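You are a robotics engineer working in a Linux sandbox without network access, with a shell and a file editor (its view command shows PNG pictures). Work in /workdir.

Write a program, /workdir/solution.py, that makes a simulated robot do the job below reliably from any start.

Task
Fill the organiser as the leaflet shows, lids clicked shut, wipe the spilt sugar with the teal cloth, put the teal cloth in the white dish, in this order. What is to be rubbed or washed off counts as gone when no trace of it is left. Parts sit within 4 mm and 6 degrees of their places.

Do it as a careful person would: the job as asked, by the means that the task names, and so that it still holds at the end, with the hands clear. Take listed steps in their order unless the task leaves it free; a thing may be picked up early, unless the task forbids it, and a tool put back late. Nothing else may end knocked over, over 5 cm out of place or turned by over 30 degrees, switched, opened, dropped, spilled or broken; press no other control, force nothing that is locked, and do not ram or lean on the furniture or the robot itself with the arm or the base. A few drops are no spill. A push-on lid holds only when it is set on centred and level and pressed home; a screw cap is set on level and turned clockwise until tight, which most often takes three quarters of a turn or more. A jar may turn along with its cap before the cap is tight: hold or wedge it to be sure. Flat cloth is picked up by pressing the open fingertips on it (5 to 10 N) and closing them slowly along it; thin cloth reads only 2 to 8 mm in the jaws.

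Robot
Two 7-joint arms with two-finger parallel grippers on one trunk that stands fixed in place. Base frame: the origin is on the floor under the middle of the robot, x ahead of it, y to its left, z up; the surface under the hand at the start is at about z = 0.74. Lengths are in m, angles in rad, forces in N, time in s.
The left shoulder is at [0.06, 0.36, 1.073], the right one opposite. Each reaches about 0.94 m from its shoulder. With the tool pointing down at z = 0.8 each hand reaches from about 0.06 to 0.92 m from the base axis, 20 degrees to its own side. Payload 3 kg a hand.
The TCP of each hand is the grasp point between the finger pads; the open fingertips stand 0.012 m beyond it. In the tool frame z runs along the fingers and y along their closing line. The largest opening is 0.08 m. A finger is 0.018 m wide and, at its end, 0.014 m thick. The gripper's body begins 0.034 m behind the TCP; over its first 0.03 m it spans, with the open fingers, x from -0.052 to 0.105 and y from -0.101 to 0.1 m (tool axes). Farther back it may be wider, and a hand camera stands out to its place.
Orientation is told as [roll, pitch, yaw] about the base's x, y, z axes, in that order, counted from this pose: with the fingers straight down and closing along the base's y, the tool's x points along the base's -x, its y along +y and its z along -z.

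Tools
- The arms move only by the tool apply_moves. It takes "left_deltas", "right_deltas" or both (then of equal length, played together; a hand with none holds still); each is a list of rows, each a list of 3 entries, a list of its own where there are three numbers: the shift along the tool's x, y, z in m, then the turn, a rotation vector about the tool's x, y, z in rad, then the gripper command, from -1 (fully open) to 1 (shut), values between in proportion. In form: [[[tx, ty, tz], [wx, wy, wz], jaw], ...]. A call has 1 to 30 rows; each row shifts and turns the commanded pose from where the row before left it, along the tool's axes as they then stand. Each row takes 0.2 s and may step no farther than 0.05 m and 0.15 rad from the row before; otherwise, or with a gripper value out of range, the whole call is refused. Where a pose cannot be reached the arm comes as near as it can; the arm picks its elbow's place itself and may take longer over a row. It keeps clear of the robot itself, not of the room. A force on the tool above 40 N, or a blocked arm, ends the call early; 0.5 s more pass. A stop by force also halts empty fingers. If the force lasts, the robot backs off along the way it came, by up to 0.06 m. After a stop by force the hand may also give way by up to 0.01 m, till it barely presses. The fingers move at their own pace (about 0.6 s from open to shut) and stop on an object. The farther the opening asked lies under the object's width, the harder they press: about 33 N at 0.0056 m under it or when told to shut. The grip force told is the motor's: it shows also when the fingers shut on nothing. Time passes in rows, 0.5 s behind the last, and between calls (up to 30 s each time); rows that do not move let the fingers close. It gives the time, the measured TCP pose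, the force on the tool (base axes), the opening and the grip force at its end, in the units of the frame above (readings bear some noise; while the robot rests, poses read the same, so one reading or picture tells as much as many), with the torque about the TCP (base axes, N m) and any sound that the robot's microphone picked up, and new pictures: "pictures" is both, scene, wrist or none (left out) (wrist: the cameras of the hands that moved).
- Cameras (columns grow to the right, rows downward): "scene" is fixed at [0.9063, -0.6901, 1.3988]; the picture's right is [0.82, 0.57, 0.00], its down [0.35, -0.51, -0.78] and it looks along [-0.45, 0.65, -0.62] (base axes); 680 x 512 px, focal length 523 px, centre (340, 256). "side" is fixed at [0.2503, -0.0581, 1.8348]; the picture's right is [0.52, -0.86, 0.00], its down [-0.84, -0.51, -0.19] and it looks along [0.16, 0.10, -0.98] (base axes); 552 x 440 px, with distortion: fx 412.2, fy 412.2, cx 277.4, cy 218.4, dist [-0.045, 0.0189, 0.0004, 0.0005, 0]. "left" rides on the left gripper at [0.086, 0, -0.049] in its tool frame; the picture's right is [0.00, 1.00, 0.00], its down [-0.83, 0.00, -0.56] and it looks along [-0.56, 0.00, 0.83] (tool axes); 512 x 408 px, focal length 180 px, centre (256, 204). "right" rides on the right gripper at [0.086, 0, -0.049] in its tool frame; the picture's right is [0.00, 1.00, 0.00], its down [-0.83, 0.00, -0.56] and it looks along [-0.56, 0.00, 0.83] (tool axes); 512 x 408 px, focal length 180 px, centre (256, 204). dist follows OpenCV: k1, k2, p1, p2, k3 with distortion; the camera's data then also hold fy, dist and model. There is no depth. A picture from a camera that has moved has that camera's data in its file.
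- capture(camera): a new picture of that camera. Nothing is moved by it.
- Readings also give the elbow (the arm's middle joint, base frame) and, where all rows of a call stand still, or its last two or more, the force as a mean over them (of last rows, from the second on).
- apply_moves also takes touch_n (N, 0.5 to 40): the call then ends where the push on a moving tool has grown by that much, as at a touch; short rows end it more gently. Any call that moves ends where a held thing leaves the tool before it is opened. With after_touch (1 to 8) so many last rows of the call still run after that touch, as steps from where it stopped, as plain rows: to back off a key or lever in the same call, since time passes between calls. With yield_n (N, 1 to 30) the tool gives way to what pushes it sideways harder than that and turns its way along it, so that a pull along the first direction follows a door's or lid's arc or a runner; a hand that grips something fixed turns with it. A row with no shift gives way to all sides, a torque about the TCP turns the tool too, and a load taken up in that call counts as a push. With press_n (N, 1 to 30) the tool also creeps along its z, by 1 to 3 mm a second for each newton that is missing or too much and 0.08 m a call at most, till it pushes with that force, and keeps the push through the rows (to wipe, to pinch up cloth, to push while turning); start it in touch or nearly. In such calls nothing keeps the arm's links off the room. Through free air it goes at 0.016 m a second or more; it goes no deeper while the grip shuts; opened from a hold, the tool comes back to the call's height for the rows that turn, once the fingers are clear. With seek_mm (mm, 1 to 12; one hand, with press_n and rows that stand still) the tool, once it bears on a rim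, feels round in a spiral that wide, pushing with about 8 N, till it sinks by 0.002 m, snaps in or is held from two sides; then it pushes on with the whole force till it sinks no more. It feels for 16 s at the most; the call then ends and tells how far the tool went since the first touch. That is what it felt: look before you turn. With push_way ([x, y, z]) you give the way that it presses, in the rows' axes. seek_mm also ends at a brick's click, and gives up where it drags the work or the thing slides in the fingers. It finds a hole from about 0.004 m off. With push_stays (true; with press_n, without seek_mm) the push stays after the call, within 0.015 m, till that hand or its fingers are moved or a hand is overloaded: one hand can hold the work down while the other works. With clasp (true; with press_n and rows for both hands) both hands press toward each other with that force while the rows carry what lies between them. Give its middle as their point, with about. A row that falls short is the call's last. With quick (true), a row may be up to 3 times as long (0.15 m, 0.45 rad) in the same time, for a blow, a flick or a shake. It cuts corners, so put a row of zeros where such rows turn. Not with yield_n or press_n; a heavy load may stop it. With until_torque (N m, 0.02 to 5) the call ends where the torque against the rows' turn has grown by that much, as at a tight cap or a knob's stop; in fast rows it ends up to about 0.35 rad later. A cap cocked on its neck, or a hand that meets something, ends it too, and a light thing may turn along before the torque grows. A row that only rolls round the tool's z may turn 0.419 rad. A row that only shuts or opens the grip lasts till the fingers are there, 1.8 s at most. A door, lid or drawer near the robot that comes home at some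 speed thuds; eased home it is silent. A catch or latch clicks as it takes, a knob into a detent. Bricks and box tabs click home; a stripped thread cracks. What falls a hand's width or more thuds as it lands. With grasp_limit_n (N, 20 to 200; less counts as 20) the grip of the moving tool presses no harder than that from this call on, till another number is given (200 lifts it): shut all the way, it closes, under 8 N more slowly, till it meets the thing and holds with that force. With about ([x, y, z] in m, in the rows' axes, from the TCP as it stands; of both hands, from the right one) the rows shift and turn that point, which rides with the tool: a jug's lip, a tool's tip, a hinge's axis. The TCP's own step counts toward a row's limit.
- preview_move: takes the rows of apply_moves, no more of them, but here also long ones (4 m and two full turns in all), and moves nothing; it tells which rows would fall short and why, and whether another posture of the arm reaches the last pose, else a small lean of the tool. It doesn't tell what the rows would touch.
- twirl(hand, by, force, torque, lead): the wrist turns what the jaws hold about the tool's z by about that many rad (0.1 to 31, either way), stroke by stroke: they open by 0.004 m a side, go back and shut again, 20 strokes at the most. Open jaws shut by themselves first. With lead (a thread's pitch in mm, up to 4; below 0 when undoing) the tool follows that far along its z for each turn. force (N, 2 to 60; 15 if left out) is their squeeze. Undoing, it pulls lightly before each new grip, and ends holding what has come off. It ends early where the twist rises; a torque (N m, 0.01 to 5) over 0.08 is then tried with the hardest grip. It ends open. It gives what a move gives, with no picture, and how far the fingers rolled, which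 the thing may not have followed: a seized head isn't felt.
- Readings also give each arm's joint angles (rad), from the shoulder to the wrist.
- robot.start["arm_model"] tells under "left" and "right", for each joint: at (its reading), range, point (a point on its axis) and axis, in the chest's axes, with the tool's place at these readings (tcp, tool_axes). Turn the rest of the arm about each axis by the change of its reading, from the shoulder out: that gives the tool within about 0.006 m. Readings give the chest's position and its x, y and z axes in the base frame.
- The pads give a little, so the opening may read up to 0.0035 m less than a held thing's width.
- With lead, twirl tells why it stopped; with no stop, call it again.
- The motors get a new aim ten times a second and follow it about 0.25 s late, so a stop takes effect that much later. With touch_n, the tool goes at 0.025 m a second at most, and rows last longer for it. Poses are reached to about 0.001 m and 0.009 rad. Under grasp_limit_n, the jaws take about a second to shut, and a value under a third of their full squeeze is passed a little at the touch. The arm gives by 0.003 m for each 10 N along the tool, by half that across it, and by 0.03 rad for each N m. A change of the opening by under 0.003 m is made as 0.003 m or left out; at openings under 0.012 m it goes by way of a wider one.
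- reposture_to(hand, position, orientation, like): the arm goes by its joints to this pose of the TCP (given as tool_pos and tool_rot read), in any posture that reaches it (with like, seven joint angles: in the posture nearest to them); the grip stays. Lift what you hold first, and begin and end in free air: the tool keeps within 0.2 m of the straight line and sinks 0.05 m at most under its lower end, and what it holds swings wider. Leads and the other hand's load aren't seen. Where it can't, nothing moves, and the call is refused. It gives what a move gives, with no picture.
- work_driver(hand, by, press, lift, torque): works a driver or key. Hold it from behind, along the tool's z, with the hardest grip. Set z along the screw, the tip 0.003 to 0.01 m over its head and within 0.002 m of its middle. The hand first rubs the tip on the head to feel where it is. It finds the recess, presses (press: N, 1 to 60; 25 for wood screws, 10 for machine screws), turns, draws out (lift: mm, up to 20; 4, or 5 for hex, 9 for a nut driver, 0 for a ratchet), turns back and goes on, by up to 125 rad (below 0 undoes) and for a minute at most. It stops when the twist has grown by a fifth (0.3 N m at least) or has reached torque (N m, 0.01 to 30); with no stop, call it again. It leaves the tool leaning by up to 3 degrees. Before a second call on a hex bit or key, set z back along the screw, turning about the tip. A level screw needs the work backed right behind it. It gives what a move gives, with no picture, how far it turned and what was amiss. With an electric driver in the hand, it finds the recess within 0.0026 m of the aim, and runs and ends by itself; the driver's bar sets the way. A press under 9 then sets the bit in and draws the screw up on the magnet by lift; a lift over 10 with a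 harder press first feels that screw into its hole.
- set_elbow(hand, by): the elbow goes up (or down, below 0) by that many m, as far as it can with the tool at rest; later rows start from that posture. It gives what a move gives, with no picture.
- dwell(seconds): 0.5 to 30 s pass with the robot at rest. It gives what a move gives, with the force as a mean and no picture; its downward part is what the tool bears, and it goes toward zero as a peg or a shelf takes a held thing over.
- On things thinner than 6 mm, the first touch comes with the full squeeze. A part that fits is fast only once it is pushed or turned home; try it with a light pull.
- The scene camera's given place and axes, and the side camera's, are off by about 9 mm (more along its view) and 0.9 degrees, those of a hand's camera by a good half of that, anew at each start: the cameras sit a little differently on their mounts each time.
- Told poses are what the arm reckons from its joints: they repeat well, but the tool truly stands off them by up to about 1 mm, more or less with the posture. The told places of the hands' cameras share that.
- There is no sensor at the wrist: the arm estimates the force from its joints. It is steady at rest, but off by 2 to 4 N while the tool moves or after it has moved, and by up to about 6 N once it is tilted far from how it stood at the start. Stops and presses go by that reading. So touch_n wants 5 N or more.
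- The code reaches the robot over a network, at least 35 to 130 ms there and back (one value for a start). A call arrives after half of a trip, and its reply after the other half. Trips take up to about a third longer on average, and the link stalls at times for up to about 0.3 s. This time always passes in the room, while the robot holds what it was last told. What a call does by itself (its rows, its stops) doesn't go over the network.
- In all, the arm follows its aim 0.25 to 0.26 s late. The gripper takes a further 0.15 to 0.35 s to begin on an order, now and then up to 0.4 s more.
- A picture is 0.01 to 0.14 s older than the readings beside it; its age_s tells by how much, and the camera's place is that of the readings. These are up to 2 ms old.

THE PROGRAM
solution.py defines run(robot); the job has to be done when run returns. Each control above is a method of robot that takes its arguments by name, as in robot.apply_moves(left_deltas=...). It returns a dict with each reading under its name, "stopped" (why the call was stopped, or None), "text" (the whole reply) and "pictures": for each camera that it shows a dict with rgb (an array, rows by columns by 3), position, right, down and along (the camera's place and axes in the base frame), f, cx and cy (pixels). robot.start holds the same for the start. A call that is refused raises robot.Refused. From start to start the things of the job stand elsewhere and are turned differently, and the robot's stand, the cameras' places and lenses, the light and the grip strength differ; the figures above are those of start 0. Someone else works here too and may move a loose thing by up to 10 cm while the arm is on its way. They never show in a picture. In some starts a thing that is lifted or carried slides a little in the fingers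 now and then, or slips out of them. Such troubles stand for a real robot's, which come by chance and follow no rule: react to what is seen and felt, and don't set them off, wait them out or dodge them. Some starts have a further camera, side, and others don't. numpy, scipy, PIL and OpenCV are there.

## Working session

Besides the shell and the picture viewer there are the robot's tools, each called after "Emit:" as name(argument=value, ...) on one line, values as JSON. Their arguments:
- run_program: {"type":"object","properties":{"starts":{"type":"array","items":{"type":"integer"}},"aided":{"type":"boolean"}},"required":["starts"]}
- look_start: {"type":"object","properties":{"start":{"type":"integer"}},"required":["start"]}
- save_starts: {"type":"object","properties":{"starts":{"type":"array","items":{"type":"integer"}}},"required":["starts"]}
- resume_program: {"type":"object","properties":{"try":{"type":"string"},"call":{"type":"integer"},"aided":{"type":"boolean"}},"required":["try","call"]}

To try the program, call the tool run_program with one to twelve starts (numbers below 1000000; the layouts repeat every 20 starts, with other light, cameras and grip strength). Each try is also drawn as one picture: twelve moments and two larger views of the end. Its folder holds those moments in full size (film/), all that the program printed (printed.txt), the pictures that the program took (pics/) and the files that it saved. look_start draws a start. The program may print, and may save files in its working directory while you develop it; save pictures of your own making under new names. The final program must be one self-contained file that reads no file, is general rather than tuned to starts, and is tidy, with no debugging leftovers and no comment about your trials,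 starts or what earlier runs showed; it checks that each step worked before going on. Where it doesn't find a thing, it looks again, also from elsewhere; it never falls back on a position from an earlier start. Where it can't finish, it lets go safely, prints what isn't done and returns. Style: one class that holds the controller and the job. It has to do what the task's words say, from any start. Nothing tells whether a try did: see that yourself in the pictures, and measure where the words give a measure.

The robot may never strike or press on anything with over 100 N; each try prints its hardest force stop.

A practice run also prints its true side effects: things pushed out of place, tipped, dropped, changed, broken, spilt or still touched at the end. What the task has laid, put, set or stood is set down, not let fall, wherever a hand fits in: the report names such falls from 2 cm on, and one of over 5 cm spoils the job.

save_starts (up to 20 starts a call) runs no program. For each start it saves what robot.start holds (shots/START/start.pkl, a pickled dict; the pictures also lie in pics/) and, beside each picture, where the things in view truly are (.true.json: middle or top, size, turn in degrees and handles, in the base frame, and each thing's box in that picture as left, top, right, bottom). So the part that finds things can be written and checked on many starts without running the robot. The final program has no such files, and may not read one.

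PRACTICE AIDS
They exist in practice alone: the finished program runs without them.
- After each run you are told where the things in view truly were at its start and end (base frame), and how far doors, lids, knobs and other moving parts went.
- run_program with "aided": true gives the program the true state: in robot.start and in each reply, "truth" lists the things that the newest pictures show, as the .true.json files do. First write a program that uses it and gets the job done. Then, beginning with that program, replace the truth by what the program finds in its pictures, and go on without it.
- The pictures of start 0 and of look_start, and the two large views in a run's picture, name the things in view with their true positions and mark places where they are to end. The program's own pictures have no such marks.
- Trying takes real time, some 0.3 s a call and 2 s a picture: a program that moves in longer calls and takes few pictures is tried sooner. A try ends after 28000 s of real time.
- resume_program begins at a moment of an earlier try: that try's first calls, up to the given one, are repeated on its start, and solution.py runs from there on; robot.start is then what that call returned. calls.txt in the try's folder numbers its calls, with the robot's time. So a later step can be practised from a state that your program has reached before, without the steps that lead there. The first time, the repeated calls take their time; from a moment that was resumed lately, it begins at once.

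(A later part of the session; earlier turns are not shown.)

```bash
cd /workdir && cat src/a_geometry.py
```

```text
"""Fill the table organiser, wipe up the spilt sugar and put the cloth in the dish.

Everything is found with the two hand cameras, which are first calibrated on the
organiser's tray. Lengths are in metres and angles in radians. A pose is a 4 x 4
matrix; a thing's own frame has its origin in the middle of its underside.
"""

import functools
import itertools
from collections import Counter, defaultdict
from types import SimpleNamespace

import cv2
import numpy as np
from scipy.ndimage import map_coordinates, maximum_filter1d
from scipy.sparse.csgraph import connected_components
from scipy.spatial import ConvexHull, cKDTree
from scipy.spatial.transform import Rotation

# ---------------------------------------------------------------------------- poses

FINGERS_DOWN = np.diag([-1.0, 1.0, -1.0, 1.0])


def pose_of(position=(0, 0, 0), roll=0.0, pitch=0.0, yaw=0.0):
    """Pose from a position and turns about the base's x, y and z axes."""
    pose = np.eye(4)
    pose[:3, :3] = Rotation.from_euler("xyz", [roll, pitch, yaw]).as_matrix()
    pose[:3, 3] = position
    return pose


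def tool_pose(position, yaw=0.0, tilt=0.0, roll=0.0):
    """Pose of a hand that points down, leaning by tilt about its closing line."""
    return pose_of(position, roll, tilt, yaw) @ FINGERS_DOWN


def small_motion(step):
    """Pose from a shift and a rotation vector."""
    pose = np.eye(4)
    pose[:3, :3] = Rotation.from_rotvec(step[3:]).as_matrix()
    pose[:3, 3] = step[:3]
    return pose


def shifted(pose, shift):
    moved = pose.copy()
    moved[:3, 3] += shift
    return moved


def raised(pose, height):
    return shifted(pose, (0, 0, height))


def inverse(pose):
    return np.linalg.inv(pose)


def transform(pose, points):
    return points @ pose[:3, :3].T + pose[:3, 3]


def heading(pose):
    return np.arctan2(pose[1, 0], pose[0, 0])


def wrapped(angle, period=2 * np.pi):
    return (angle + period / 2) % period - period / 2


def unit(vectors):
    return vectors / (np.linalg.norm(vectors, axis=-1, keepdims=True) + 1e-12)


# --------------------------------------------------------------------------- shapes

def circle(radius, z, centre=(0, 0), count=36):
    angles = np.arange(count) * 2 * np.pi / count
    return np.column_stack([centre[0] + radius * np.cos(angles),
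                            centre[1] + radius * np.sin(angles), np.full(count, z)])


def rectangle(length, width, z, centre=(0, 0)):
    corners = np.array([(1, 1), (-1, 1), (-1, -1), (1, -1)]) * (length / 2, width / 2)
    return np.column_stack([corners + centre, np.full(4, z)])


def along_loop(corners, spacing):
    """Evenly spaced points on a closed polygon, and the polygon's direction at each."""
    sides = np.roll(corners, -1, axis=0) - corners
    lengths = np.linalg.norm(sides, axis=1)
    ends = np.cumsum(lengths)
    count = max(4, round(ends[-1] / spacing))
    marks = (np.arange(count) + 0.5) * ends[-1] / count
    side = np.searchsorted(ends, marks)
    share = 1 - (ends[side] - marks) / lengths[side]
    return corners[side] + share[:, None] * sides[side], unit(sides[side])


def edge_samples(points, directions, face, other_face):
    """Rows of a point on an edge, the edge's direction and its two faces' normals."""
    return np.stack(np.broadcast_arrays(points, directions, face, other_face), axis=1)


def rim(corners, facing=1):
    """Edge samples round the mouth of a hollow that opens up (1) or down (-1)."""
    points, directions = along_loop(corners, 0.004)
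    return edge_samples(points, directions, (0, 0, facing), np.cross((0, 0, 1), directions))


def solid(*loops, colour=None, spacing=0.004):
    """Convex solid round some corner loops, with samples of its edges and shuffled surface."""
    corners = np.vstack(loops)
    hull = ConvexHull(corners)
    faces = hull.equations[:, :3]
    points, normals, edges = [], [], []
    for index, (triangle, face) in enumerate(zip(corners[hull.simplices], faces)):
        a, b, c = triangle
        steps = int(np.ceil(max(np.linalg.norm([b - a, c - a, c - b], axis=1)) / spacing * 2))
        u, v = np.triu_indices(steps + 1)
        points.append(a + np.outer(u / steps, b - a) + np.outer(1 - v / steps, c - a))
        normals.append(np.tile(face, (len(u), 1)))
        for start, end, neighbour in zip((b, c, a), (c, a, b), hull.neighbors[index]):
            if neighbour > index and face @ faces[neighbour] < 0.9999:
                count = max(1, round(np.linalg.norm(end - start) / spacing))
                marks = start + np.outer((np.arange(count) + 0.5) / count, end - start)
                edges.append(edge_samples(marks, unit(end - start), face, faces[neighbour]))
    points, normals = np.vstack(points), np.vstack(normals)
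    kept = np.unique(np.round(points / spacing).astype(int), axis=0, return_index=True)[1]
    kept = np.random.default_rng(0).permutation(kept)
    return SimpleNamespace(corners=corners, planes=np.unique(hull.equations.round(7), axis=0),
                           points=points[kept], normals=normals[kept], edges=np.vstack(edges),
                           colour=colour)


def block(length, width, bottom, top, colour=None, centre=(0, 0)):
    return solid(rectangle(length, width, bottom, centre),
                 rectangle(length, width, top, centre), colour=colour)


def lathed(*profile, colour=None):
    return solid(*(circle(radius, z) for radius, z in profile), colour=colour)


def cloud(*solids):
    """Points on the faces and edges of some solids."""
    sharp = [piece.edges[(piece.edges[:, 2] * piece.edges[:, 3]).sum(axis=1) < 0.9, 0]
             for piece in solids]
    return np.vstack([piece.points for piece in solids] + sharp)


def shape(*solids, rims=(), hollow=None, turn=0.0, contrast=0.6):
    """A thing made of solids; it looks the same after a turn by `turn` (0: any turn).

    hollow: for a lid, the outline of its open underside and a loop that shows through it.
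    contrast: how plainly its edges and colours show in a good picture.
    """
    points = cloud(*solids)
    centre = (points.min(axis=0) + points.max(axis=0)) / 2
    mouth, inside = hollow or (None, None)
    return SimpleNamespace(
        solids=solids, rims=(*rims, rim(mouth, facing=-1)) if hollow else rims, mouth=mouth,
        inside=hollow and rim(inside, facing=-1), turn=turn, points=points, centre=centre,
        radius=np.linalg.norm(points - centre, axis=1).max(), height=points[:, 2].max(),
        contrast=contrast)


def cruet(body, cap):
    return shape(lathed((0.019, 0), (0.020, 0.003), (0.020, 0.0465), (0.0108, 0.0685), colour=body),
                 lathed((0.0147, 0.0685), (0.0147, 0.082), (0.010, 0.086), colour=cap),
                 contrast=0.38)


TABLE = 0.74
TRAY_TOP = 0.018
POCKET_FLOOR = 0.006
SHAPES = {
    "tray": shape(block(0.148, 0.240, 0, TRAY_TOP, "birch"),
                  block(0.022, 0.022, 0.005, 0.008, "red", (-0.040, 0.078)),
                  block(0.022, 0.022, 0.005, 0.008, "yellow", (-0.040, 0.0)),
                  turn=2 * np.pi, rims=(
        rim(rectangle(0.061, 0.133, TRAY_TOP, (0.034, 0.043))),
        rim(circle(0.029, TRAY_TOP, (0.034, -0.078))),
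        rim(circle(0.021, TRAY_TOP, (-0.040, 0.078))),
        rim(circle(0.021, TRAY_TOP, (-0.040, 0.0))),
        rim(circle(0.018, TRAY_TOP, (-0.040, -0.078))))),
    "leaflet": shape(solid(rectangle(0.193, 0.42, 0.004), rectangle(0.002, 0.42, 0.265, (0.055, 0)),
                           colour="white", spacing=0.006), turn=2 * np.pi),
    "dish": shape(solid(*(circle(0.016, z, corner[:2], 16) for z in (0, 0.016)
                          for corner in rectangle(0.138, 0.128, 0)), colour="white"), turn=np.pi),
    "cloth": shape(block(0.11, 0.11, 0, 0.014, "teal"), turn=np.pi),
    "gathered cloth": shape(block(0.13, 0.08, -0.02, 0.04, "teal"), turn=np.pi),
    "holder": shape(block(0.131, 0.059, 0, 0.016, "black"),
                    block(0.123, 0.051, 0.016, 0.0295, "black"), turn=np.pi),
    "pack": shape(block(0.1115, 0.0405, 0, 0.045, "tissue"), turn=np.pi),
    "squeezed pack": shape(block(0.1115, 0.0375, 0, 0.045, "tissue"), turn=np.pi),
    "cover": shape(block(0.131, 0.0584, 0, 0.0436, "black"), turn=np.pi,
                   rims=(rim(circle(0.012, 0.0436) * (3.23, 1, 1)),),
                   hollow=(rectangle(0.125, 0.053, 0), circle(0.012, 0.042) * (3.23, 1, 1))),
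    "flask": shape(lathed((0.0265, 0), (0.028, 0.004), (0.028, 0.0945), colour="peach"),
                   lathed((0.028, 0.0945), (0.028, 0.112), colour="black"),
                   lathed((0.028, 0.112), (0.028, 0.120), colour="peach"), contrast=0.46),
    "soy": cruet("dark", "red"),
    "vinegar": cruet("amber", "yellow"),
    "pot": shape(lathed((0.0148, 0), (0.0168, 0.0015), (0.0168, 0.0445), colour="green"),
                 lathed((0.0143, 0.0445), (0.0143, 0.0535), colour="green"),
                 lathed((0.0125, 0.0535), (0.011, 0.061)), contrast=0.38),
    "cap": shape(lathed((0.0175, 0), (0.0175, 0.022), (0.015, 0.024), colour="white"),
                 hollow=(circle(0.0147, 0), circle(0.0147, 0.021))),
}

LEAN_STEP = np.pi / 20
FROM_ABOVE = LEAN_STEP * np.arange(-6, 7)
FROM_ASIDE = LEAN_STEP * np.array([-12, -10, -8, 8, 10, 12])
FROM_BELOW = LEAN_STEP * np.array([-16, -15, -14, 14, 15, 16])
HALF_WAY = LEAN_STEP * np.array([-6, -5, -4, 4, 5, 6])


def grip(depth, width, x=0.0, y=0.0, yaw=0.0, roll=0.0, leans=FROM_ABOVE, cost=0.0):
    """Where a part, turned by the roll, may be taken, the fingertips down to the height `depth`."""
    return SimpleNamespace(depth=depth, width=width, x=x, y=y, yaw=yaw, roll=roll, leans=leans,
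                           cost=cost)


def box_grips(name, end, depth, width, depth_from_below):
    """A box is taken across its middle or near an end; at a corner if it lies on its side."""
    length, breadth, height = 2 * SHAPES[name].points.max(axis=0) * (1, 1, 0.5)
    grips = [grip(depth, width)]
    for sign in (-1, 1):
        grips += [grip(depth, width, sign * end, cost=1.5),
                  grip(depth_from_below, breadth, sign * end, leans=FROM_BELOW)]
        grips += [grip(breadth / 2 - 0.019, height, sign * (length / 2 - 0.0065), -height / 2, yaw,
                       np.pi / 2, HALF_WAY) for yaw in (0, np.pi)]
    return grips


def part(seat, grips, sink=TRAY_TOP - POCKET_FLOOR, base="tray", squeeze=40, press=None):
    """A part's seat in the tray's frame, its grips, and how far it sinks into or over its base.

    For a lid, press is the opening of the fingers with which their tips press it home.
    """
    return SimpleNamespace(seat=pose_of(seat, yaw=np.pi / 2), grips=grips, sink=sink, base=base,
                           squeeze=squeeze, press=press)


WALL_GRIPS = [grip(0.0195, 0.003, x, y, yaw, leans=FROM_ABOVE[3:-3], cost=2.5) for x, y, yaw in (
    (0, 0.024, 0), (0, -0.024, 0), (0.060, 0, np.pi / 2), (-0.060, 0, np.pi / 2))]
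CRUET_GRIPS = [grip(0.067, 0.029), grip(0.027, 0.040, leans=FROM_ASIDE)]
PARTS = {  # in the leaflet's order
    "holder": part((0.034, 0.043, POCKET_FLOOR),
                   box_grips("holder", 0.048, 0.0195, 0.051, 0.020) + WALL_GRIPS),
    "pack": part((0.034, 0.043, POCKET_FLOOR + 0.003),
                 box_grips("pack", 0.040, 0.031, 0.041, 0.022),
                 sink=0.027, base="holder", squeeze=20),
    "cover": part((0.034, 0.043, POCKET_FLOOR + 0.016),
                  box_grips("cover", 0.048, 0.018, 0.059, 0.026),
                  sink=0.033, base="holder", press=0.028),
    "flask": part((0.034, -0.078, POCKET_FLOOR),
                  [grip(0.093, 0.056), grip(0.058, 0.056, leans=FROM_ASIDE)]),
    "soy": part((-0.040, 0.078, POCKET_FLOOR), CRUET_GRIPS),
    "vinegar": part((-0.040, 0.0, POCKET_FLOOR), CRUET_GRIPS),
    "pot": part((-0.040, -0.078, POCKET_FLOOR),
                [grip(0.029, 0.034), grip(0.024, 0.034, leans=FROM_ASIDE)]),
    "cap": part((-0.040, -0.078, POCKET_FLOOR + 0.0445),
                [grip(0.0058, 0.035), grip(0.012, 0.035, leans=FROM_ASIDE),
                 grip(0.018, 0.035, leans=FROM_BELOW)],
                sink=0.017, base="pot", press=0.0),
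}
CLOTH_GRIPS = [grip(0.003, 0.056, leans=[lean], cost=3 * abs(lean)) for lean in FROM_ABOVE[3:-3]]

# ------------------------------------------------------------------------ the robot

HANDS = {"left": 1, "right": -1}
SHOULDERS = {hand: np.array([0.06, 0.36 * side, 1.073]) for hand, side in HANDS.items()}
UPPER_ARM = 0.327
FOREARM = 0.393
FULL_OPENING = 0.08
FINGERTIP = 0.012
PAD_MIDDLE = 0.0035
CAMERA_TILT = 0.597
CAMERA_MOUNT = pose_of((0.086, 0, -0.0492), pitch=-CAMERA_TILT) @ pose_of(yaw=np.pi / 2)
PALM = solid(rectangle(0.044, 0.202, -0.034), rectangle(0.060, 0.204, -0.105), spacing=0.007)
HAND_POINTS = cloud(
    PALM,
    block(0.024, 0.032, -0.080, -0.044, centre=(-0.040, 0)),
    solid(rectangle(0.002, 0.03, -0.046, (0.094, 0)), rectangle(0.036, 0.03, -0.063, (0.091, 0)),
          rectangle(0.07, 0.014, -0.085, (0.062, 0))),
    solid(rectangle(0.09, 0.18, -0.105), rectangle(0.09, 0.18, -0.150), spacing=0.015))
FINGER = (block(0.018, 0.014, -0.005, FINGERTIP, centre=(0, 0.007)),
          solid(rectangle(0.018, 0.006, -0.005, (0, 0.011)),
                rectangle(0.021, 0.014, -0.022, (0, 0.020)),
                rectangle(0.021, 0.014, -0.036, (0, 0.020))))
FINGER_POINTS = cloud(*FINGER)
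WRIST_POINTS = np.vstack([circle(0.07 * np.cos(angle), -0.07 * np.sin(angle), count=12)
                          for angle in (0, 0.5, 1, 1.4)])


def finger_poses(opening):
    """The two fingers' poses in the tool's frame."""
    return pose_of((0, opening / 2, 0)), pose_of((0, -opening / 2, 0), yaw=np.pi)


def tip_depth(lean):
    """How far the fingertips of a leaning hand stand out beyond its TCP, downward."""
    return FINGERTIP * np.cos(lean) + 0.009 * abs(np.sin(lean)) * np.sign(np.cos(lean).round(3))


def hand_points(opening):
    """Points on the hand and its fingers, in the tool's frame."""
    return np.vstack([HAND_POINTS, *(transform(finger, FINGER_POINTS)
                                     for finger in finger_poses(opening))])


def wrist_centre(hand, pose):
    """About where the arm's wrist is when its tool stands at the pose."""
    along = pose[:3, 2]
    top = pose[:3, 3] - 0.207 * along
    inward = SHOULDERS[hand] - top
    return top + 0.088 * unit(inward - (inward @ along) * along)


def forearm_axis(hand, wrist, offset=0.0):
    """The direction from the wrist to an elbow that is kept high, raised by an angle."""
    inward = SHOULDERS[hand] - wrist
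    reach = np.linalg.norm(inward)
    cosine = (reach ** 2 + FOREARM ** 2 - UPPER_ARM ** 2) / (2 * reach * FOREARM)
    pitch = np.arcsin(inward[2] / reach) + np.arccos(min(1, cosine)) + offset
    return np.append(np.cos(pitch) * unit(inward[:2]), np.sin(pitch))


def forearm_points(hand, pose):
    """Points on the wrist and the lower forearm."""
    wrist = wrist_centre(hand, pose)
    centres = wrist + np.outer((0, 0.07, 0.14), forearm_axis(hand, wrist))
    return (centres[:, None] + WRIST_POINTS).reshape(-1, 3)


def wrist_turn(hand, pose):
    """The tool's yaw, and how far it lies from the middle of the last joint's range."""
    offset = pose[:3, 3] - SHOULDERS[hand]
    middle = np.arctan2(offset[1], offset[0]) - HANDS[hand] * np.pi / 4
    turn = wrapped(heading(pose @ FINGERS_DOWN) - middle)
    return middle + turn, turn


def strain(hand, pose):
    """Cost of the arm's posture at a pose: 0 when easy, infinite when out of reach."""
    wrist = wrist_centre(hand, pose)
    reach = np.linalg.norm(wrist - SHOULDERS[hand])
    turn = abs(wrist_turn(hand, pose)[1])
    if reach > 0.712 or reach < 0.22 or turn > 2.75:
        return np.inf
    bend = -pose[:3, 2] @ forearm_axis(hand, wrist, 0.21 + np.pi / 2)  # the wrist flips near 0
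    across = -HANDS[hand] * pose[1, 3]
    return (max(0, reach - 0.67) * 30 + max(0, 0.29 - reach) * 20 + max(0, turn - 2.2) * 2
            + max(0, 0.35 - bend) * 4 + max(0, across - 0.2) * 25 + 0.05 * turn)


def waypoints(hand, start, end, pace, turn_pace=0.14):
    """Poses from start to end on a straight line, turning the way the wrist can."""
    def coordinates(pose):
        roll, tilt, _ = Rotation.from_matrix((pose @ FINGERS_DOWN)[:3, :3]).as_euler("xyz")
        return np.array([*pose[:3, 3], wrist_turn(hand, pose)[0], tilt, roll])

    first, change = coordinates(start), coordinates(end) - coordinates(start)
    if abs(wrapped(change[3])) < 0.3:
        change[3] = wrapped(change[3])
    count = int(np.ceil(max(np.linalg.norm(change[:3]) / pace,
                            np.linalg.norm(change[3:]) / turn_pace, 1e-6)))
    return [tool_pose(step[:3], *step[3:])
            for step in first + np.outer(np.arange(1, count + 1) / count, change)]


def deltas(poses, jaw):
    """The rows of a move that leads through the poses."""
    steps = [inverse(before) @ after for before, after in zip(poses, poses[1:])]
    return [[step[:3, 3].tolist(), Rotation.from_matrix(step[:3, :3]).as_rotvec().tolist(), jaw]
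            for step in steps]
```

```bash
cd /workdir && cat src/b_vision.py
```

```text
# ------------------------------------------------------------------------- pictures

TABLE_COLOUR = np.array([147.0, 110.0, 41.0])
COLOURS = {  # RGB in light and in shade, in a picture that is balanced on the table top
    "wood": ((145, 106, 30), (150, 113, 45), (160, 127, 62), (100, 73, 22)),
    "birch": ((92, 71, 40), (119, 100, 67), (161, 140, 98), (70, 56, 34)),
    "white": ((102, 90, 73), (115, 107, 94), (136, 139, 135), (185, 189, 184)),
    "tissue": ((114, 108, 96), (101, 147, 162), (140, 148, 148), (141, 171, 182), (196, 205, 208),
               (70, 100, 110)),
    "black": ((12, 12, 12), (22, 18, 14), (25, 25, 24), (42, 44, 45)),
    "peach": ((121, 87, 54), (112, 94, 69), (105, 95, 78), (130, 97, 69)),
    "dark": ((41, 29, 11), (47, 32, 7), (42, 33, 20), (45, 39, 33)),
    "amber": ((88, 51, 9), (88, 54, 22), (89, 61, 38), (62, 37, 10)),
    "yellow": ((125, 101, 19), (163, 140, 37), (179, 157, 61)),
    "red": ((85, 25, 20), (123, 32, 29), (125, 46, 44), (151, 70, 69)),
    "green": ((35, 52, 27), (47, 54, 27), (41, 65, 38)),
    "teal": ((20, 71, 74), (19, 90, 95), (13, 45, 44), (35, 95, 98)),
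}
CHANNEL = {colour: index for index, colour in enumerate(COLOURS)}
WORKSPACE = np.array([(0.15, -0.85), (1.25, 0.85)])
VOXEL = 0.006
FIXED = (0, 0, 0, 0, 0, 0)


def colour_features(rgb):
    """Two hues and a brightness, each in units of its usual scatter."""
    red, green, blue = np.moveaxis(np.log(np.asarray(rgb, np.float32) + 20), -1, 0)
    return np.stack([(red - green) / 0.04, (blue - green) / 0.1, (red + green + blue) / 0.75], -1)


def colour_odds(image):
    """For each pixel and colour, how well it fits as against the best fitting one (0 to 255)."""
    swatches = colour_features(np.vstack(list(COLOURS.values())))
    owners = np.repeat(np.eye(len(COLOURS), dtype=np.float32),
                       [len(shades) for shades in COLOURS.values()], axis=0)
    features = colour_features(image).reshape(-1, 3)
    squares = (features ** 2).sum(axis=1)[:, None] - 2 * features @ swatches.T
    likeness = np.square(np.square(6 / (6 + squares + (swatches ** 2).sum(axis=1)))) @ owners
    odds = likeness / (likeness.max(axis=1, keepdims=True) + 1e-4)
    return np.uint8(255 * odds).reshape(*image.shape[:2], -1)


def table_colour(rgb):
    """The median colour of a picture's wooden pixels, or None if it has too few."""
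    red, green, blue = np.moveaxis(rgb.astype(float), -1, 0)
    wooden = (red > 40) & (blue < 0.5 * red) & (green > 0.6 * red) & (green < 0.92 * red)
    return np.median(rgb[wooden], axis=0) if wooden.sum() > 2000 else None


def make_view(hand, picture, balance, opening, correction):
    """A hand camera's picture with all that is needed to measure in it."""
    told = pose_of(picture["position"])
    told[:3, :3] = Rotation.from_matrix(
        np.column_stack([picture["right"], picture["down"], picture["along"]])).as_matrix()
    image = cv2.GaussianBlur(picture["rgb"].astype(np.float32), (0, 0), 0.6)
    image *= np.float32(TABLE_COLOUR / balance)
    view = SimpleNamespace(hand=hand, told=told, tool=told @ inverse(CAMERA_MOUNT), image=image,
                           odds=colour_odds(image), opening=opening, focal=picture["f"],
                           centre=np.array([picture["cx"], picture["cy"]]) - 0.5)
    correct_view(view, correction)
    return view


def correct_view(view, correction):
    """Place the camera on its mount and mask what its own hand covers (None: not known yet)."""
    view.pose = view.told if correction is None else view.told @ correction
    view.clear = np.ones(view.image.shape[:2], np.float32)
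    covers = [transform(finger, piece.corners)
              for finger in finger_poses(view.opening) for piece in FINGER] + [PALM.points]
    for points in covers:
        pixels = project(view, transform(view.tool, points))
        paint(view.clear, pixels[pixels[:, 1] > 0], 0, 20 if correction is None else 4)


def paint(mask, pixels, value, margin):
    """Fill the convex outline of some pixels, and a margin round it."""
    outline = cv2.convexHull(pixels.round().astype(np.int32))
    cv2.fillConvexPoly(mask, outline, value)
    cv2.polylines(mask, [outline], True, value, 2 * margin + 1)


def project(view, points):
    """Pixels of points; those behind the camera land far outside the picture."""
    local = transform(inverse(view.pose), points)
    pixels = view.centre + view.focal * local[..., :2] / np.maximum(local[..., 2:], 1e-3)
    return np.where(local[..., 2:] > 0.01, pixels, -1e4).astype(np.float32)


def sample(image, pixels):
    """An image's values at a two-dimensional array of pixels; zero outside it."""
    return cv2.remap(image, pixels.astype(np.float32), None, cv2.INTER_LINEAR)


def hidden(points, eye, name, pose, margin):
    """Which points a thing, grown by the margin, hides from the eye."""
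    model = SHAPES[name]
    points, eye = transform(inverse(pose), points), transform(inverse(pose), eye)
    near = np.linalg.norm(np.cross(unit(points - eye), model.centre - eye), axis=1)
    near = np.flatnonzero(near < model.radius + 0.003)
    result = np.zeros(len(points), bool)
    for piece in model.solids if len(near) else ():
        normals, offsets = piece.planes[:, :3], piece.planes[:, 3] - margin
        start, end = points[near] @ normals.T + offsets, normals @ eye + offsets
        crossing = start / (start - end + 1e-12)
        enter = np.where(start > end, crossing, 0).max(axis=1, initial=0)
        leave = np.where(start < end, crossing, 1).min(axis=1, initial=1)
        result[near] |= enter < leave
    return result


def in_sight(view, points, scene, own=None):
    """Which points the view shows, past the hand and past the things of the scene."""
    shown = sample(view.clear, project(view, points)[None])[0] > 0.99
    for name, pose in scene.items():
        shown[shown] = ~hidden(points[shown], view.pose[:3, 3], name, pose,
                               -0.0007 if name == own else 0.0005)
    return shown


# --------------------------------------------------------------- searching by colour

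def unexplained(view, scene):
    """A copy of a view in which colours count for less where the scene's things explain them."""
    explained = np.zeros(view.clear.shape, np.uint8)
    for name, pose in scene.items():
        for piece in SHAPES[name].solids:
            pixels = project(view, transform(pose, piece.corners))
            if piece.colour and np.abs(pixels).max() < 5000:
                mask = np.zeros_like(explained)
                paint(mask, pixels, 1, 2)
                explained = np.maximum(explained, mask * view.odds[..., CHANNEL[piece.colour]])
    odds = np.uint8(view.odds * (1 - explained[..., None] * np.float32(0.5 / 255)))
    return SimpleNamespace(**{**vars(view), "odds": odds})


def colour_volume(views, colours, area, height):
    """For each voxel over an area, the mean odds of some colours over the views that show it."""
    axes = [np.arange(start, end, VOXEL)
            for start, end in zip((*area.min(axis=0), TABLE), (*area.max(axis=0), TABLE + height))]
    grid = np.stack(np.meshgrid(*axes, indexing="ij"), axis=-1).astype(np.float32)
    total = np.zeros((len(grid), grid[0].size // 3, len(colours) + 1), np.float32)
    for view in views:
        layers = np.dstack([*(view.odds[..., CHANNEL[colour]] * view.clear / 255
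                              for colour in colours), view.clear])
        total += sample(layers, project(view, grid.reshape(len(grid), -1, 3)))
    odds = (total[..., :-1] / (total[..., -1:] + 0.05)).reshape(*grid.shape[:3], -1)
    return SimpleNamespace(grid=grid[:, :, 0], odds={
        colour: odds[..., index].transpose(2, 0, 1).copy() for index, colour in enumerate(colours)})


def table_outline(views):
    """The corners of the smallest rectangle round the largest wooden patch."""
    volume = colour_volume(views, ["wood"], WORKSPACE, VOXEL / 2)
    wood = np.uint8(volume.odds["wood"][0] > 0.7)
    _, labels, stats, _ = cv2.connectedComponentsWithStats(cv2.erode(wood, None))
    if len(stats) < 2:
        raise RuntimeError("the table was not found")
    patch = volume.grid[labels == 1 + stats[1:, cv2.CC_STAT_AREA].argmax()]
    return cv2.boxPoints(cv2.minAreaRect(np.float32(1000 * patch[:, :2]))) / 1000


def inset(outline, points):
    """How far points lie inside a convex outline, seen from above."""
    sides = ConvexHull(outline).equations
    return -(points[..., :2] @ sides[:, :2].T + sides[:, 2]).max(axis=-1)


@functools.cache
def colour_probes(name):
    """Points where a thing makes a colour likely (weight over 0) or unlikely (under 0)."""
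    if name == "leaflet":
        return [(along_loop(rectangle(0.193 + 0.02 * sign, 0.42 + 0.02 * sign, 0), 0.01)[0],
                 "wood", sign) for sign in (-1, 1)]
    probes = []
    pieces = [piece for piece in SHAPES[name].solids if piece.colour]
    for piece in pieces:
        body = piece.points[:200] - 0.002 * piece.normals[:200]
        shell = piece.points[:200] + 0.011 * piece.normals[:200]
        for other in SHAPES[name].solids:
            shell = shell[(shell @ other.planes[:, :3].T + other.planes[:, 3]).max(axis=1) > 0.006]
        probes += [(body, piece.colour, 1 / len(pieces)), (shell, piece.colour, -0.7 / len(pieces))]
    return probes


def colour_match(volume, probes, rest):
    """How well a thing that rests like this matches the volume, at each of its places."""
    rows, columns = volume.grid.shape[:2]
    score = np.zeros((rows, columns), np.float32)
    for points, colour, weight in probes:
        odds = volume.odds[colour]
        cells = np.round(transform(rest, points) / VOXEL).astype(int)
        cells = cells[(cells[:, 2] >= 0) & (cells[:, 2] < len(odds))
                      & (np.abs(cells[:, :2]) < (rows, columns)).all(axis=1)]
        for row, column, layer in cells:
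            source = odds[layer, max(0, row):rows + row, max(0, column):columns + column]
            score[max(0, -row):rows - row, max(0, -column):columns - column] += (
                source * np.float32(weight / len(cells)))
    return score


def likely_poses(volume, name, rests, allowed, count):
    """The best matching poses of a thing, at some distance from each other."""
    probes = colour_probes(name)
    scores = np.stack([colour_match(volume, probes, rest) for rest in rests]) * allowed
    poses = []
    while len(poses) < count and scores.max() > 0.03:
        rest, row, column = np.unravel_index(scores.argmax(), scores.shape)
        poses.append(shifted(rests[rest], volume.grid[row, column]))
        distance = np.linalg.norm(volume.grid - volume.grid[row, column], axis=-1)
        scores[:, distance < 0.5 * SHAPES[name].radius] = 0
    return poses


def tumbled_poses(volume, name, count):
    """Well matching poses of a thing that may lie any way round, found by random climbing."""
    model, generator = SHAPES[name], np.random.default_rng(0)

    def match(middles, turns):
        score = 0
        for points, colour, weight in colour_probes(name):
            cells = ((points[:100] - model.centre) @ turns.inv().as_matrix() + middles[:, None]
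                     - volume.grid[0, 0]) / VOXEL
            odds = map_coordinates(volume.odds[colour], cells[..., [2, 0, 1]].T, order=1)
            score += weight * odds.mean(axis=0)
        return score

    chances = sum(volume.odds.values()).astype(float) ** 4 + 1e-9
    cells = np.unravel_index(generator.choice(chances.size, 4000, p=chances.ravel() / chances.sum()),
                             chances.shape)
    middles = volume.grid[0, 0] + VOXEL * np.column_stack(cells)[:, [1, 2, 0]]
    turns = Rotation.random(len(middles), random_state=0)
    best = match(middles, turns).argsort()[-40:]
    for spread in np.geomspace(0.5, 0.06, 10):
        steps = spread * generator.normal(size=(len(best), 30, 6))
        steps[:, 0] = 0
        steps, copies = steps.reshape(-1, 6), np.repeat(best, 30)
        middles = middles[copies] + 0.03 * steps[:, :3]
        turns = Rotation.from_rotvec(steps[:, 3:]) * turns[copies]
        scores = match(middles, turns)
        best = scores.reshape(-1, 30).argmax(axis=1) + 30 * np.arange(len(best))
    poses = []
    for index in best[(-scores[best]).argsort()]:
        pose = small_motion(np.r_[middles[index], turns[index].as_rotvec()]) @ pose_of(-model.centre)
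        if len(poses) < count and all(difference(name, pose, other) > 0.012 for other in poses):
            poses.append(pose)
    return poses


def difference(name, pose, other):
    """How far a thing's points lie apart at most in two poses, apart from turns that don't show."""
    model, change = SHAPES[name], inverse(pose) @ other
    hidden_turn = heading(change) - (model.turn and wrapped(heading(change), model.turn))
    change = change @ pose_of(yaw=-hidden_turn)
    return np.linalg.norm(transform(change, model.points[::5]) - model.points[::5], axis=1).max()


# ----------------------------------------------------------------- fitting by edges

def visible_edges(view, name, scene):
    """Samples of the edges of a thing that a view shows, with their colour channels.

    The channel is -1 where the edge isn't part of the outline of a coloured solid.
    """
    model, pose = SHAPES[name], scene[name]
    eye = transform(inverse(pose), view.pose[:3, 3])
    found, channels = [], []
    for edges, colour in ([(piece.edges, piece.colour) for piece in model.solids]
                          + [(edges, None) for edges in model.rims]):
        facing = np.einsum("nij,nj->ni", edges[:, 2:], unit(eye - edges[:, 0]))
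        outline = facing.prod(axis=1) < 0
        crease = (facing.min(axis=1) > 0.2) & ((edges[:, 2] * edges[:, 3]).sum(axis=1) < 0.7)
        found.append(edges[outline | crease])
        channels.append(np.where(outline, CHANNEL.get(colour, -1), -1)[outline | crease])
    surface = [edges[:, 0] for edges in found]
    if model.mouth is not None and eye[2] < 0:
        points = model.inside[:, 0]
        crossings = points + (eye - points) * points[:, 2:] / (points[:, 2:] - eye[2])
        through = inset(model.mouth[:, :2], crossings) > 0.001
        found.append(model.inside[through])
        channels.append(np.full(through.sum(), -1))
        surface.append(crossings[through])
    shown = in_sight(view, transform(pose, np.vstack(surface)), scene, own=name)
    return np.vstack(found)[shown], np.concatenate(channels)[shown]


def match_edges(view, name, scene, reach):
    """Look for a thing's edges within some pixels of where the scene has them."""
    edges, channels = visible_edges(view, name, scene)
    if len(edges) < 8:
        return None
    pose = scene[name]
    points = transform(pose, edges[:, 0])
    pixels = project(view, points)
    along = unit(project(view, transform(pose, edges[:, 0] + 0.001 * edges[:, 1])) - pixels)
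    outward = project(view, transform(pose, edges[:, 0] + 0.001 * (edges[:, 2] + edges[:, 3])))
    normals = along[:, ::-1] * (1, -1)
    normals *= np.where(((outward - pixels) * normals).sum(axis=1) < 0, -1, 1)[:, None]

    offsets = np.arange(-2 * reach - 4, 2 * reach + 5) / 2
    line = pixels[:, None] + offsets[:, None] * normals[:, None]
    profile = sum(sample(view.image, line + side * along[:, None]) for side in (-1, 0, 1)) / 3
    slope = np.linalg.norm(profile[:, 4:] - profile[:, :-4], axis=-1)[:, 1:-1]
    strength = slope[:, 1:-1] / (profile[:, 4:-4].mean(axis=-1) + 40)
    odds = sample(view.odds, line)[np.arange(len(line)), :, channels] / 255
    strength *= np.where(channels[:, None] < 0, 0.5,
                         0.3 + np.maximum(0, odds[:, :-8] - odds[:, 8:]))
    strength *= (slope[:, 1:-1] >= slope[:, :-2]) & (slope[:, 1:-1] >= slope[:, 2:])
    strength *= (sample(view.clear, line[:, 4:-4]) > 0.99)
    strength /= strength + 0.12

    offsets = offsets[4:-4]
    best = (strength * np.exp(-(offsets / reach) ** 2)).argmax(axis=1)
    rows = np.arange(len(best))
    before, peak, after = (slope[rows, best + step] for step in range(3))
    fraction = np.clip((after - before) / (2 * (2 * peak - before - after) + 1e-6), -0.5, 0.5)
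    local = transform(inverse(view.pose), points)
    gradient = np.column_stack([normals, -(normals * local[:, :2]).sum(axis=1) / local[:, 2]])
    return SimpleNamespace(points=points, shift=offsets[best] + fraction / 2,
                           strength=strength[rows, best],
                           gradient=gradient * view.focal / local[:, 2:] @ view.pose[:3, :3].T)


def edge_rates(match, frame):
    """How the edges move in the picture as the thing shifts and turns in a frame."""
    gradient = match.gradient @ frame[:3, :3]
    return np.hstack([gradient, np.cross(transform(inverse(frame), match.points), gradient)])


def robust_step(rates, shifts, strengths, slack, taken, scale):
    """The step that best explains the edges' shifts, held back by the slack of each unknown."""
    rates, step = rates * slack, np.zeros(len(slack))
    taken = taken / np.where(slack > 0, slack, 1)
    for widening in (3, 1.5, 1, 1):
        misses = (shifts - rates @ step) / (scale * widening)
        weighted = rates.T * (strengths ** 2 / (1 + misses ** 2) ** 2)
        step = np.linalg.solve(weighted @ rates + np.eye(len(slack)), weighted @ shifts - taken)
    return step * slack


def agreement(views, name, scene):
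    """The share of a thing's edges that the views show in place."""
    hits = [match.strength * np.exp(-match.shift ** 2 / 2)
            for view in views if (match := match_edges(view, name, scene, 2))]
    return np.concatenate([np.zeros(10), *hits]).mean()


def colouring(views, name, scene):
    """The share of a thing's surface that has its colour in the views."""
    pose, hits = scene[name], [np.zeros(5)]
    for view, piece in itertools.product(views, SHAPES[name].solids):
        points, normals = transform(pose, piece.points[:600]), piece.normals[:600] @ pose[:3, :3].T
        points = points[(normals * unit(view.pose[:3, 3] - points)).sum(axis=1) > 0.25]
        if piece.colour and len(points):
            odds = sample(view.odds, project(view, points)[None])[0, :, CHANNEL[piece.colour]]
            hits.append(odds[in_sight(view, points, scene, own=name)] / 255)
    return np.concatenate(hits).mean()


def fit_scene(views, scene, slacks, reaches, camera_slack=FIXED, axes=np.eye(4)):
    """Move some things of a scene till their edges lie on those in the views.

    slacks: for each such thing, how far it may be off along and about the axes. With a
    camera_slack the camera moves on its mount as well. Returns the scene and that move.
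    """
    scene, camera = dict(scene), np.eye(4)
    views = [SimpleNamespace(**vars(view)) for view in views]
    slack = np.concatenate([camera_slack, *slacks.values()], dtype=float)
    taken = np.zeros(len(slack))
    for reach in reaches:
        frames = [shifted(axes, transform(scene[name], SHAPES[name].centre) - axes[:3, 3])
                  for name in slacks]
        rates, matches = [], []
        for view, (index, name) in itertools.product(views, enumerate(slacks)):
            if match := match_edges(view, name, scene, reach):
                rows = np.zeros((len(match.shift), len(slacks) + 1, 6))
                rows[:, 0] = -edge_rates(match, view.pose)
                rows[:, 1 + index] = edge_rates(match, frames[index])
                rates.append(rows.reshape(len(rows), -1))
                matches.append(match)
        if not matches:
            break
        step = robust_step(np.vstack(rates), np.concatenate([match.shift for match in matches]),
                           np.concatenate([match.strength for match in matches]),
                           slack, taken, reach / 3)
        taken += step
        camera_motion, *motions = map(small_motion, step.reshape(-1, 6))
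        camera = camera @ camera_motion
        for view in views:
            view.pose = view.pose @ camera_motion
        for name, frame, motion in zip(slacks, frames, motions):
            scene[name] = frame @ motion @ inverse(frame) @ scene[name]
    return scene, camera


# ------------------------------------------------------------------ finding things

UPRIGHT = ((0, 0),)
TOPPLED = ((np.pi / 2, 0), (0, np.pi / 2), (np.pi, 0))
LOOSE = (0.008, 0.008, 0.008, 0.2, 0.2, 0.2)
FAINT, CONVINCING, SURE = 0.2, 0.35, 0.52


def rests(name, step, turns=UPRIGHT):
    """The ways a thing can rest on a floor at height 0, given as rolls and pitches."""
    poses = []
    for roll, pitch in turns:
        period = (SHAPES[name].turn or step) if np.sin(roll + pitch) ** 2 < 0.5 else 2 * np.pi
        for yaw in np.arange(0, period - 0.01, step):
            pose = pose_of(roll=roll, pitch=pitch, yaw=yaw)
            middle = transform(pose, SHAPES[name].centre)
            lowest = transform(pose, SHAPES[name].points)[:, 2].min()
            poses.append(shifted(pose, (-middle[0], -middle[1], -lowest)))
    return poses


def resting_slack(name, pose, shift):
    """How far a thing may be off from a pose while it keeps resting as it does there."""
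    steepness = np.abs(pose[2, :3])
    if max(steepness.max(), 1 - steepness[2]) < 0.9995:
        return np.array(LOOSE) * shift / LOOSE[0]
    spun = SHAPES[name].turn or steepness[2] < 0.5
    return shift, shift, 0, 0, 0, 20 * shift * bool(spun)


def evidence(views, name, scene):
    """How well the views bear out a thing's pose: about 1 where it plainly shows there."""
    return agreement(views, name, scene) * colouring(views, name, scene) / SHAPES[name].contrast


def refit(views, name, scene, slack, reaches=(4, 3, 2, 2), axes=np.eye(4)):
    """The evidence for a thing's fitted pose, and that pose."""
    scene = fit_scene(views, scene, {name: slack}, reaches, axes=axes)[0]
    return evidence(views, name, scene), scene[name]


def open_ground(volume, views, scene, table, height):
    """Which of a volume's places lie over the table and show at this height in two views."""
    places = volume.grid.reshape(-1, 3) + (0, 0, height)
    seen = sum(np.concatenate([in_sight(view, part, scene) for part in np.array_split(places, 4)])
               .astype(int) for view in views)
    return (seen.reshape(volume.grid.shape[:2]) >= 2) & (inset(table, volume.grid) > 0.005)


def volume_for(views, name, area, height):
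    return colour_volume(views, sorted({probe[1] for probe in colour_probes(name)}), area, height)


def find_standing(views, name, scene, table, area):
    """Evidence and pose for each place in an area where a thing may be standing on the table."""
    volume = volume_for(views, name, area, 0.01 + SHAPES[name].height * (name != "leaflet"))
    if name in ("tray", "leaflet"):
        facing = [pose_of(yaw=yaw) for yaw in np.arange(-0.7, 0.71, 0.035)]
        poses = likely_poses(volume, name, facing, inset(table, volume.grid) > 0.06, 4)
        reaches = (8, 6, 4, 3, 2)
    else:
        allowed = open_ground(volume, views, scene, table, 0.005)
        poses = likely_poses(volume, name, rests(name, np.pi / 18), allowed, 8)
        reaches = (4, 3, 2, 2)
    return [refit(views, name, {**scene, name: pose}, resting_slack(name, pose, 0.01), reaches)
            for pose in poses]


def find_fallen(views, name, scene, table, area):
    """Evidence and pose for each way in which a dropped part may have come to rest in an area."""
    volume, heights = volume_for(views, name, area, 0.2), heights_of(scene)
    allowed = open_ground(volume, views, scene, table, 0.03)
    allowed &= heights[cells_of(volume.grid)] < TABLE + 0.001
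    seat = seat_of(scene, name)
    found = [refit(views, name, {**scene, name: seat}, resting_slack(name, seat, 0.001))]
    for turn in UPRIGHT + TOPPLED:
        for pose in likely_poses(volume, name, rests(name, np.pi / 12, (turn,)), allowed, 3):
            found.append(refit(views, name, {**scene, name: pose}, resting_slack(name, pose, 0.01),
                               (6, 4, 3, 2)))
    guesses = [pose for _, pose in sorted(found, key=lambda entry: -entry[0])[:3]]
    guesses += [rolled(name, pose, roll) for pose in tumbled_poses(volume, name, 4)
                for roll in np.arange(4) * np.pi / 2]
    for pose in [seat, *guesses]:
        score, pose = refit(views, name, {**scene, name: pose}, LOOSE, (9, 7, 5, 4, 3, 2, 2))
        points = transform(pose, SHAPES[name].points)
        supported = (points[:, 2] - heights[cells_of(points)]).min() < 0.005
        if supported and points[:, 2].min() > TABLE - 0.004:
            found.append((0.92 * score, pose))
            if (level := levelled(name, pose)) is not None:
                found.append(refit(views, name, {**scene, name: level},
                                   resting_slack(name, level, 0.002), (3, 2)))
    return found


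def rolled(name, pose, roll):
    """A thing's pose after a turn about the x axis through its middle."""
    return pose @ pose_of(SHAPES[name].centre, roll) @ pose_of(-SHAPES[name].centre)


def levelled(name, pose):
    """The pose with a flat side down that is close to a pose, or else None."""
    model, up = SHAPES[name], pose[2, :3]
    flat = np.round(up) if model.turn or abs(up[2]) > 0.5 else unit(up * (1, 1, 0))
    if unit(flat) @ up < 0.995:
        return None
    pose = pose @ small_motion(np.r_[model.centre, np.cross(flat, up)]) @ pose_of(-model.centre)
    gap = transform(pose, model.points)[:, 2].min() - TABLE
    return raised(pose, -gap * (gap < 0.003))


def right_way_up(views, name, scene):
    """A part's pose, turned over if the views show its edges better that way."""
    pose = scene[name]
    if name not in ("holder", "cover", "cap"):
        return pose
    twins = [refit(views, name, {**scene, name: twin}, resting_slack(name, twin, 0.002))[1]
             for twin in (pose, rolled(name, pose, np.pi))]
    return max(twins, key=lambda twin: agreement(views, name, {**scene, name: twin})
               + 0.01 * twin[2, 2])


def plan_view(view, centre, size, height, step):
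    """The points of a level square round a centre, and their pixels in a view."""
    marks = np.arange(-size / 2, size / 2, step)
    grid = np.stack(np.meshgrid(centre[0] + marks, centre[1] + marks, [height], indexing="ij"), -1)
    return grid[:, :, 0], project(view, grid[:, :, 0])


def find_cloth(views, centre, size):
    """The pose of the largest teal patch near a centre, its x axis along it, or else None."""
    total = 0
    for view in views:
        grid, pixels = plan_view(view, centre, size, TABLE + 0.012, 0.004)
        teal = view.odds[..., CHANNEL["teal"]] * view.clear / 255
        total += sample(np.dstack([teal, view.clear]), pixels)
    teal = np.uint8(total[..., 0] / (total[..., 1] + 0.05) > 0.65)
    count, labels, stats, _ = cv2.connectedComponentsWithStats(teal)
    if count < 2 or stats[1:, cv2.CC_STAT_AREA].max() < 120:
        return None
    patch = grid[labels == 1 + stats[1:, cv2.CC_STAT_AREA].argmax(), :2]
    _, (length, width), angle = cv2.minAreaRect(np.float32(1000 * patch))
    yaw = np.radians(angle + 90 * (width > length))
    square = max(length, width) < 1.25 * min(length, width)
    return pose_of((*patch.mean(axis=0), TABLE), yaw=wrapped(yaw, np.pi / 2) if square else yaw)


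def find_sugar(views, scene, table, centre, size):
    """The points of the bare table near a centre that are pale in every view that shows them."""
    votes, seen = 0, 0
    for view in views:
        grid, pixels = plan_view(view, centre, size, TABLE, 0.0015)
        red, _, blue = np.moveaxis(sample(view.image, pixels), -1, 0)
        pale = np.uint8(np.clip(200 * blue / (red + 10), 0, 255))
        bare = np.array([in_sight(view, row, scene) for row in grid[::4, ::4]], np.uint8)
        bare = cv2.erode(cv2.resize(bare, pale.shape), None, iterations=6) > 0
        sugar = (pale > 120) | (cv2.subtract(pale, cv2.medianBlur(pale, 15)) > 26)
        votes += bare & (cv2.dilate(np.uint8(sugar), None) > 0)
        seen += bare
    return grid[(votes == seen) & (seen > 0) & (inset(table, grid) > 0.03)]


def largest_cluster(points, link=0.012):
    """The largest group of points that are linked by short steps."""
    near = cKDTree(points).sparse_distance_matrix(cKDTree(points), link)
    labels = connected_components(near, directed=False)[1]
    return points[labels == np.bincount(labels, minlength=1).argmax()]
```

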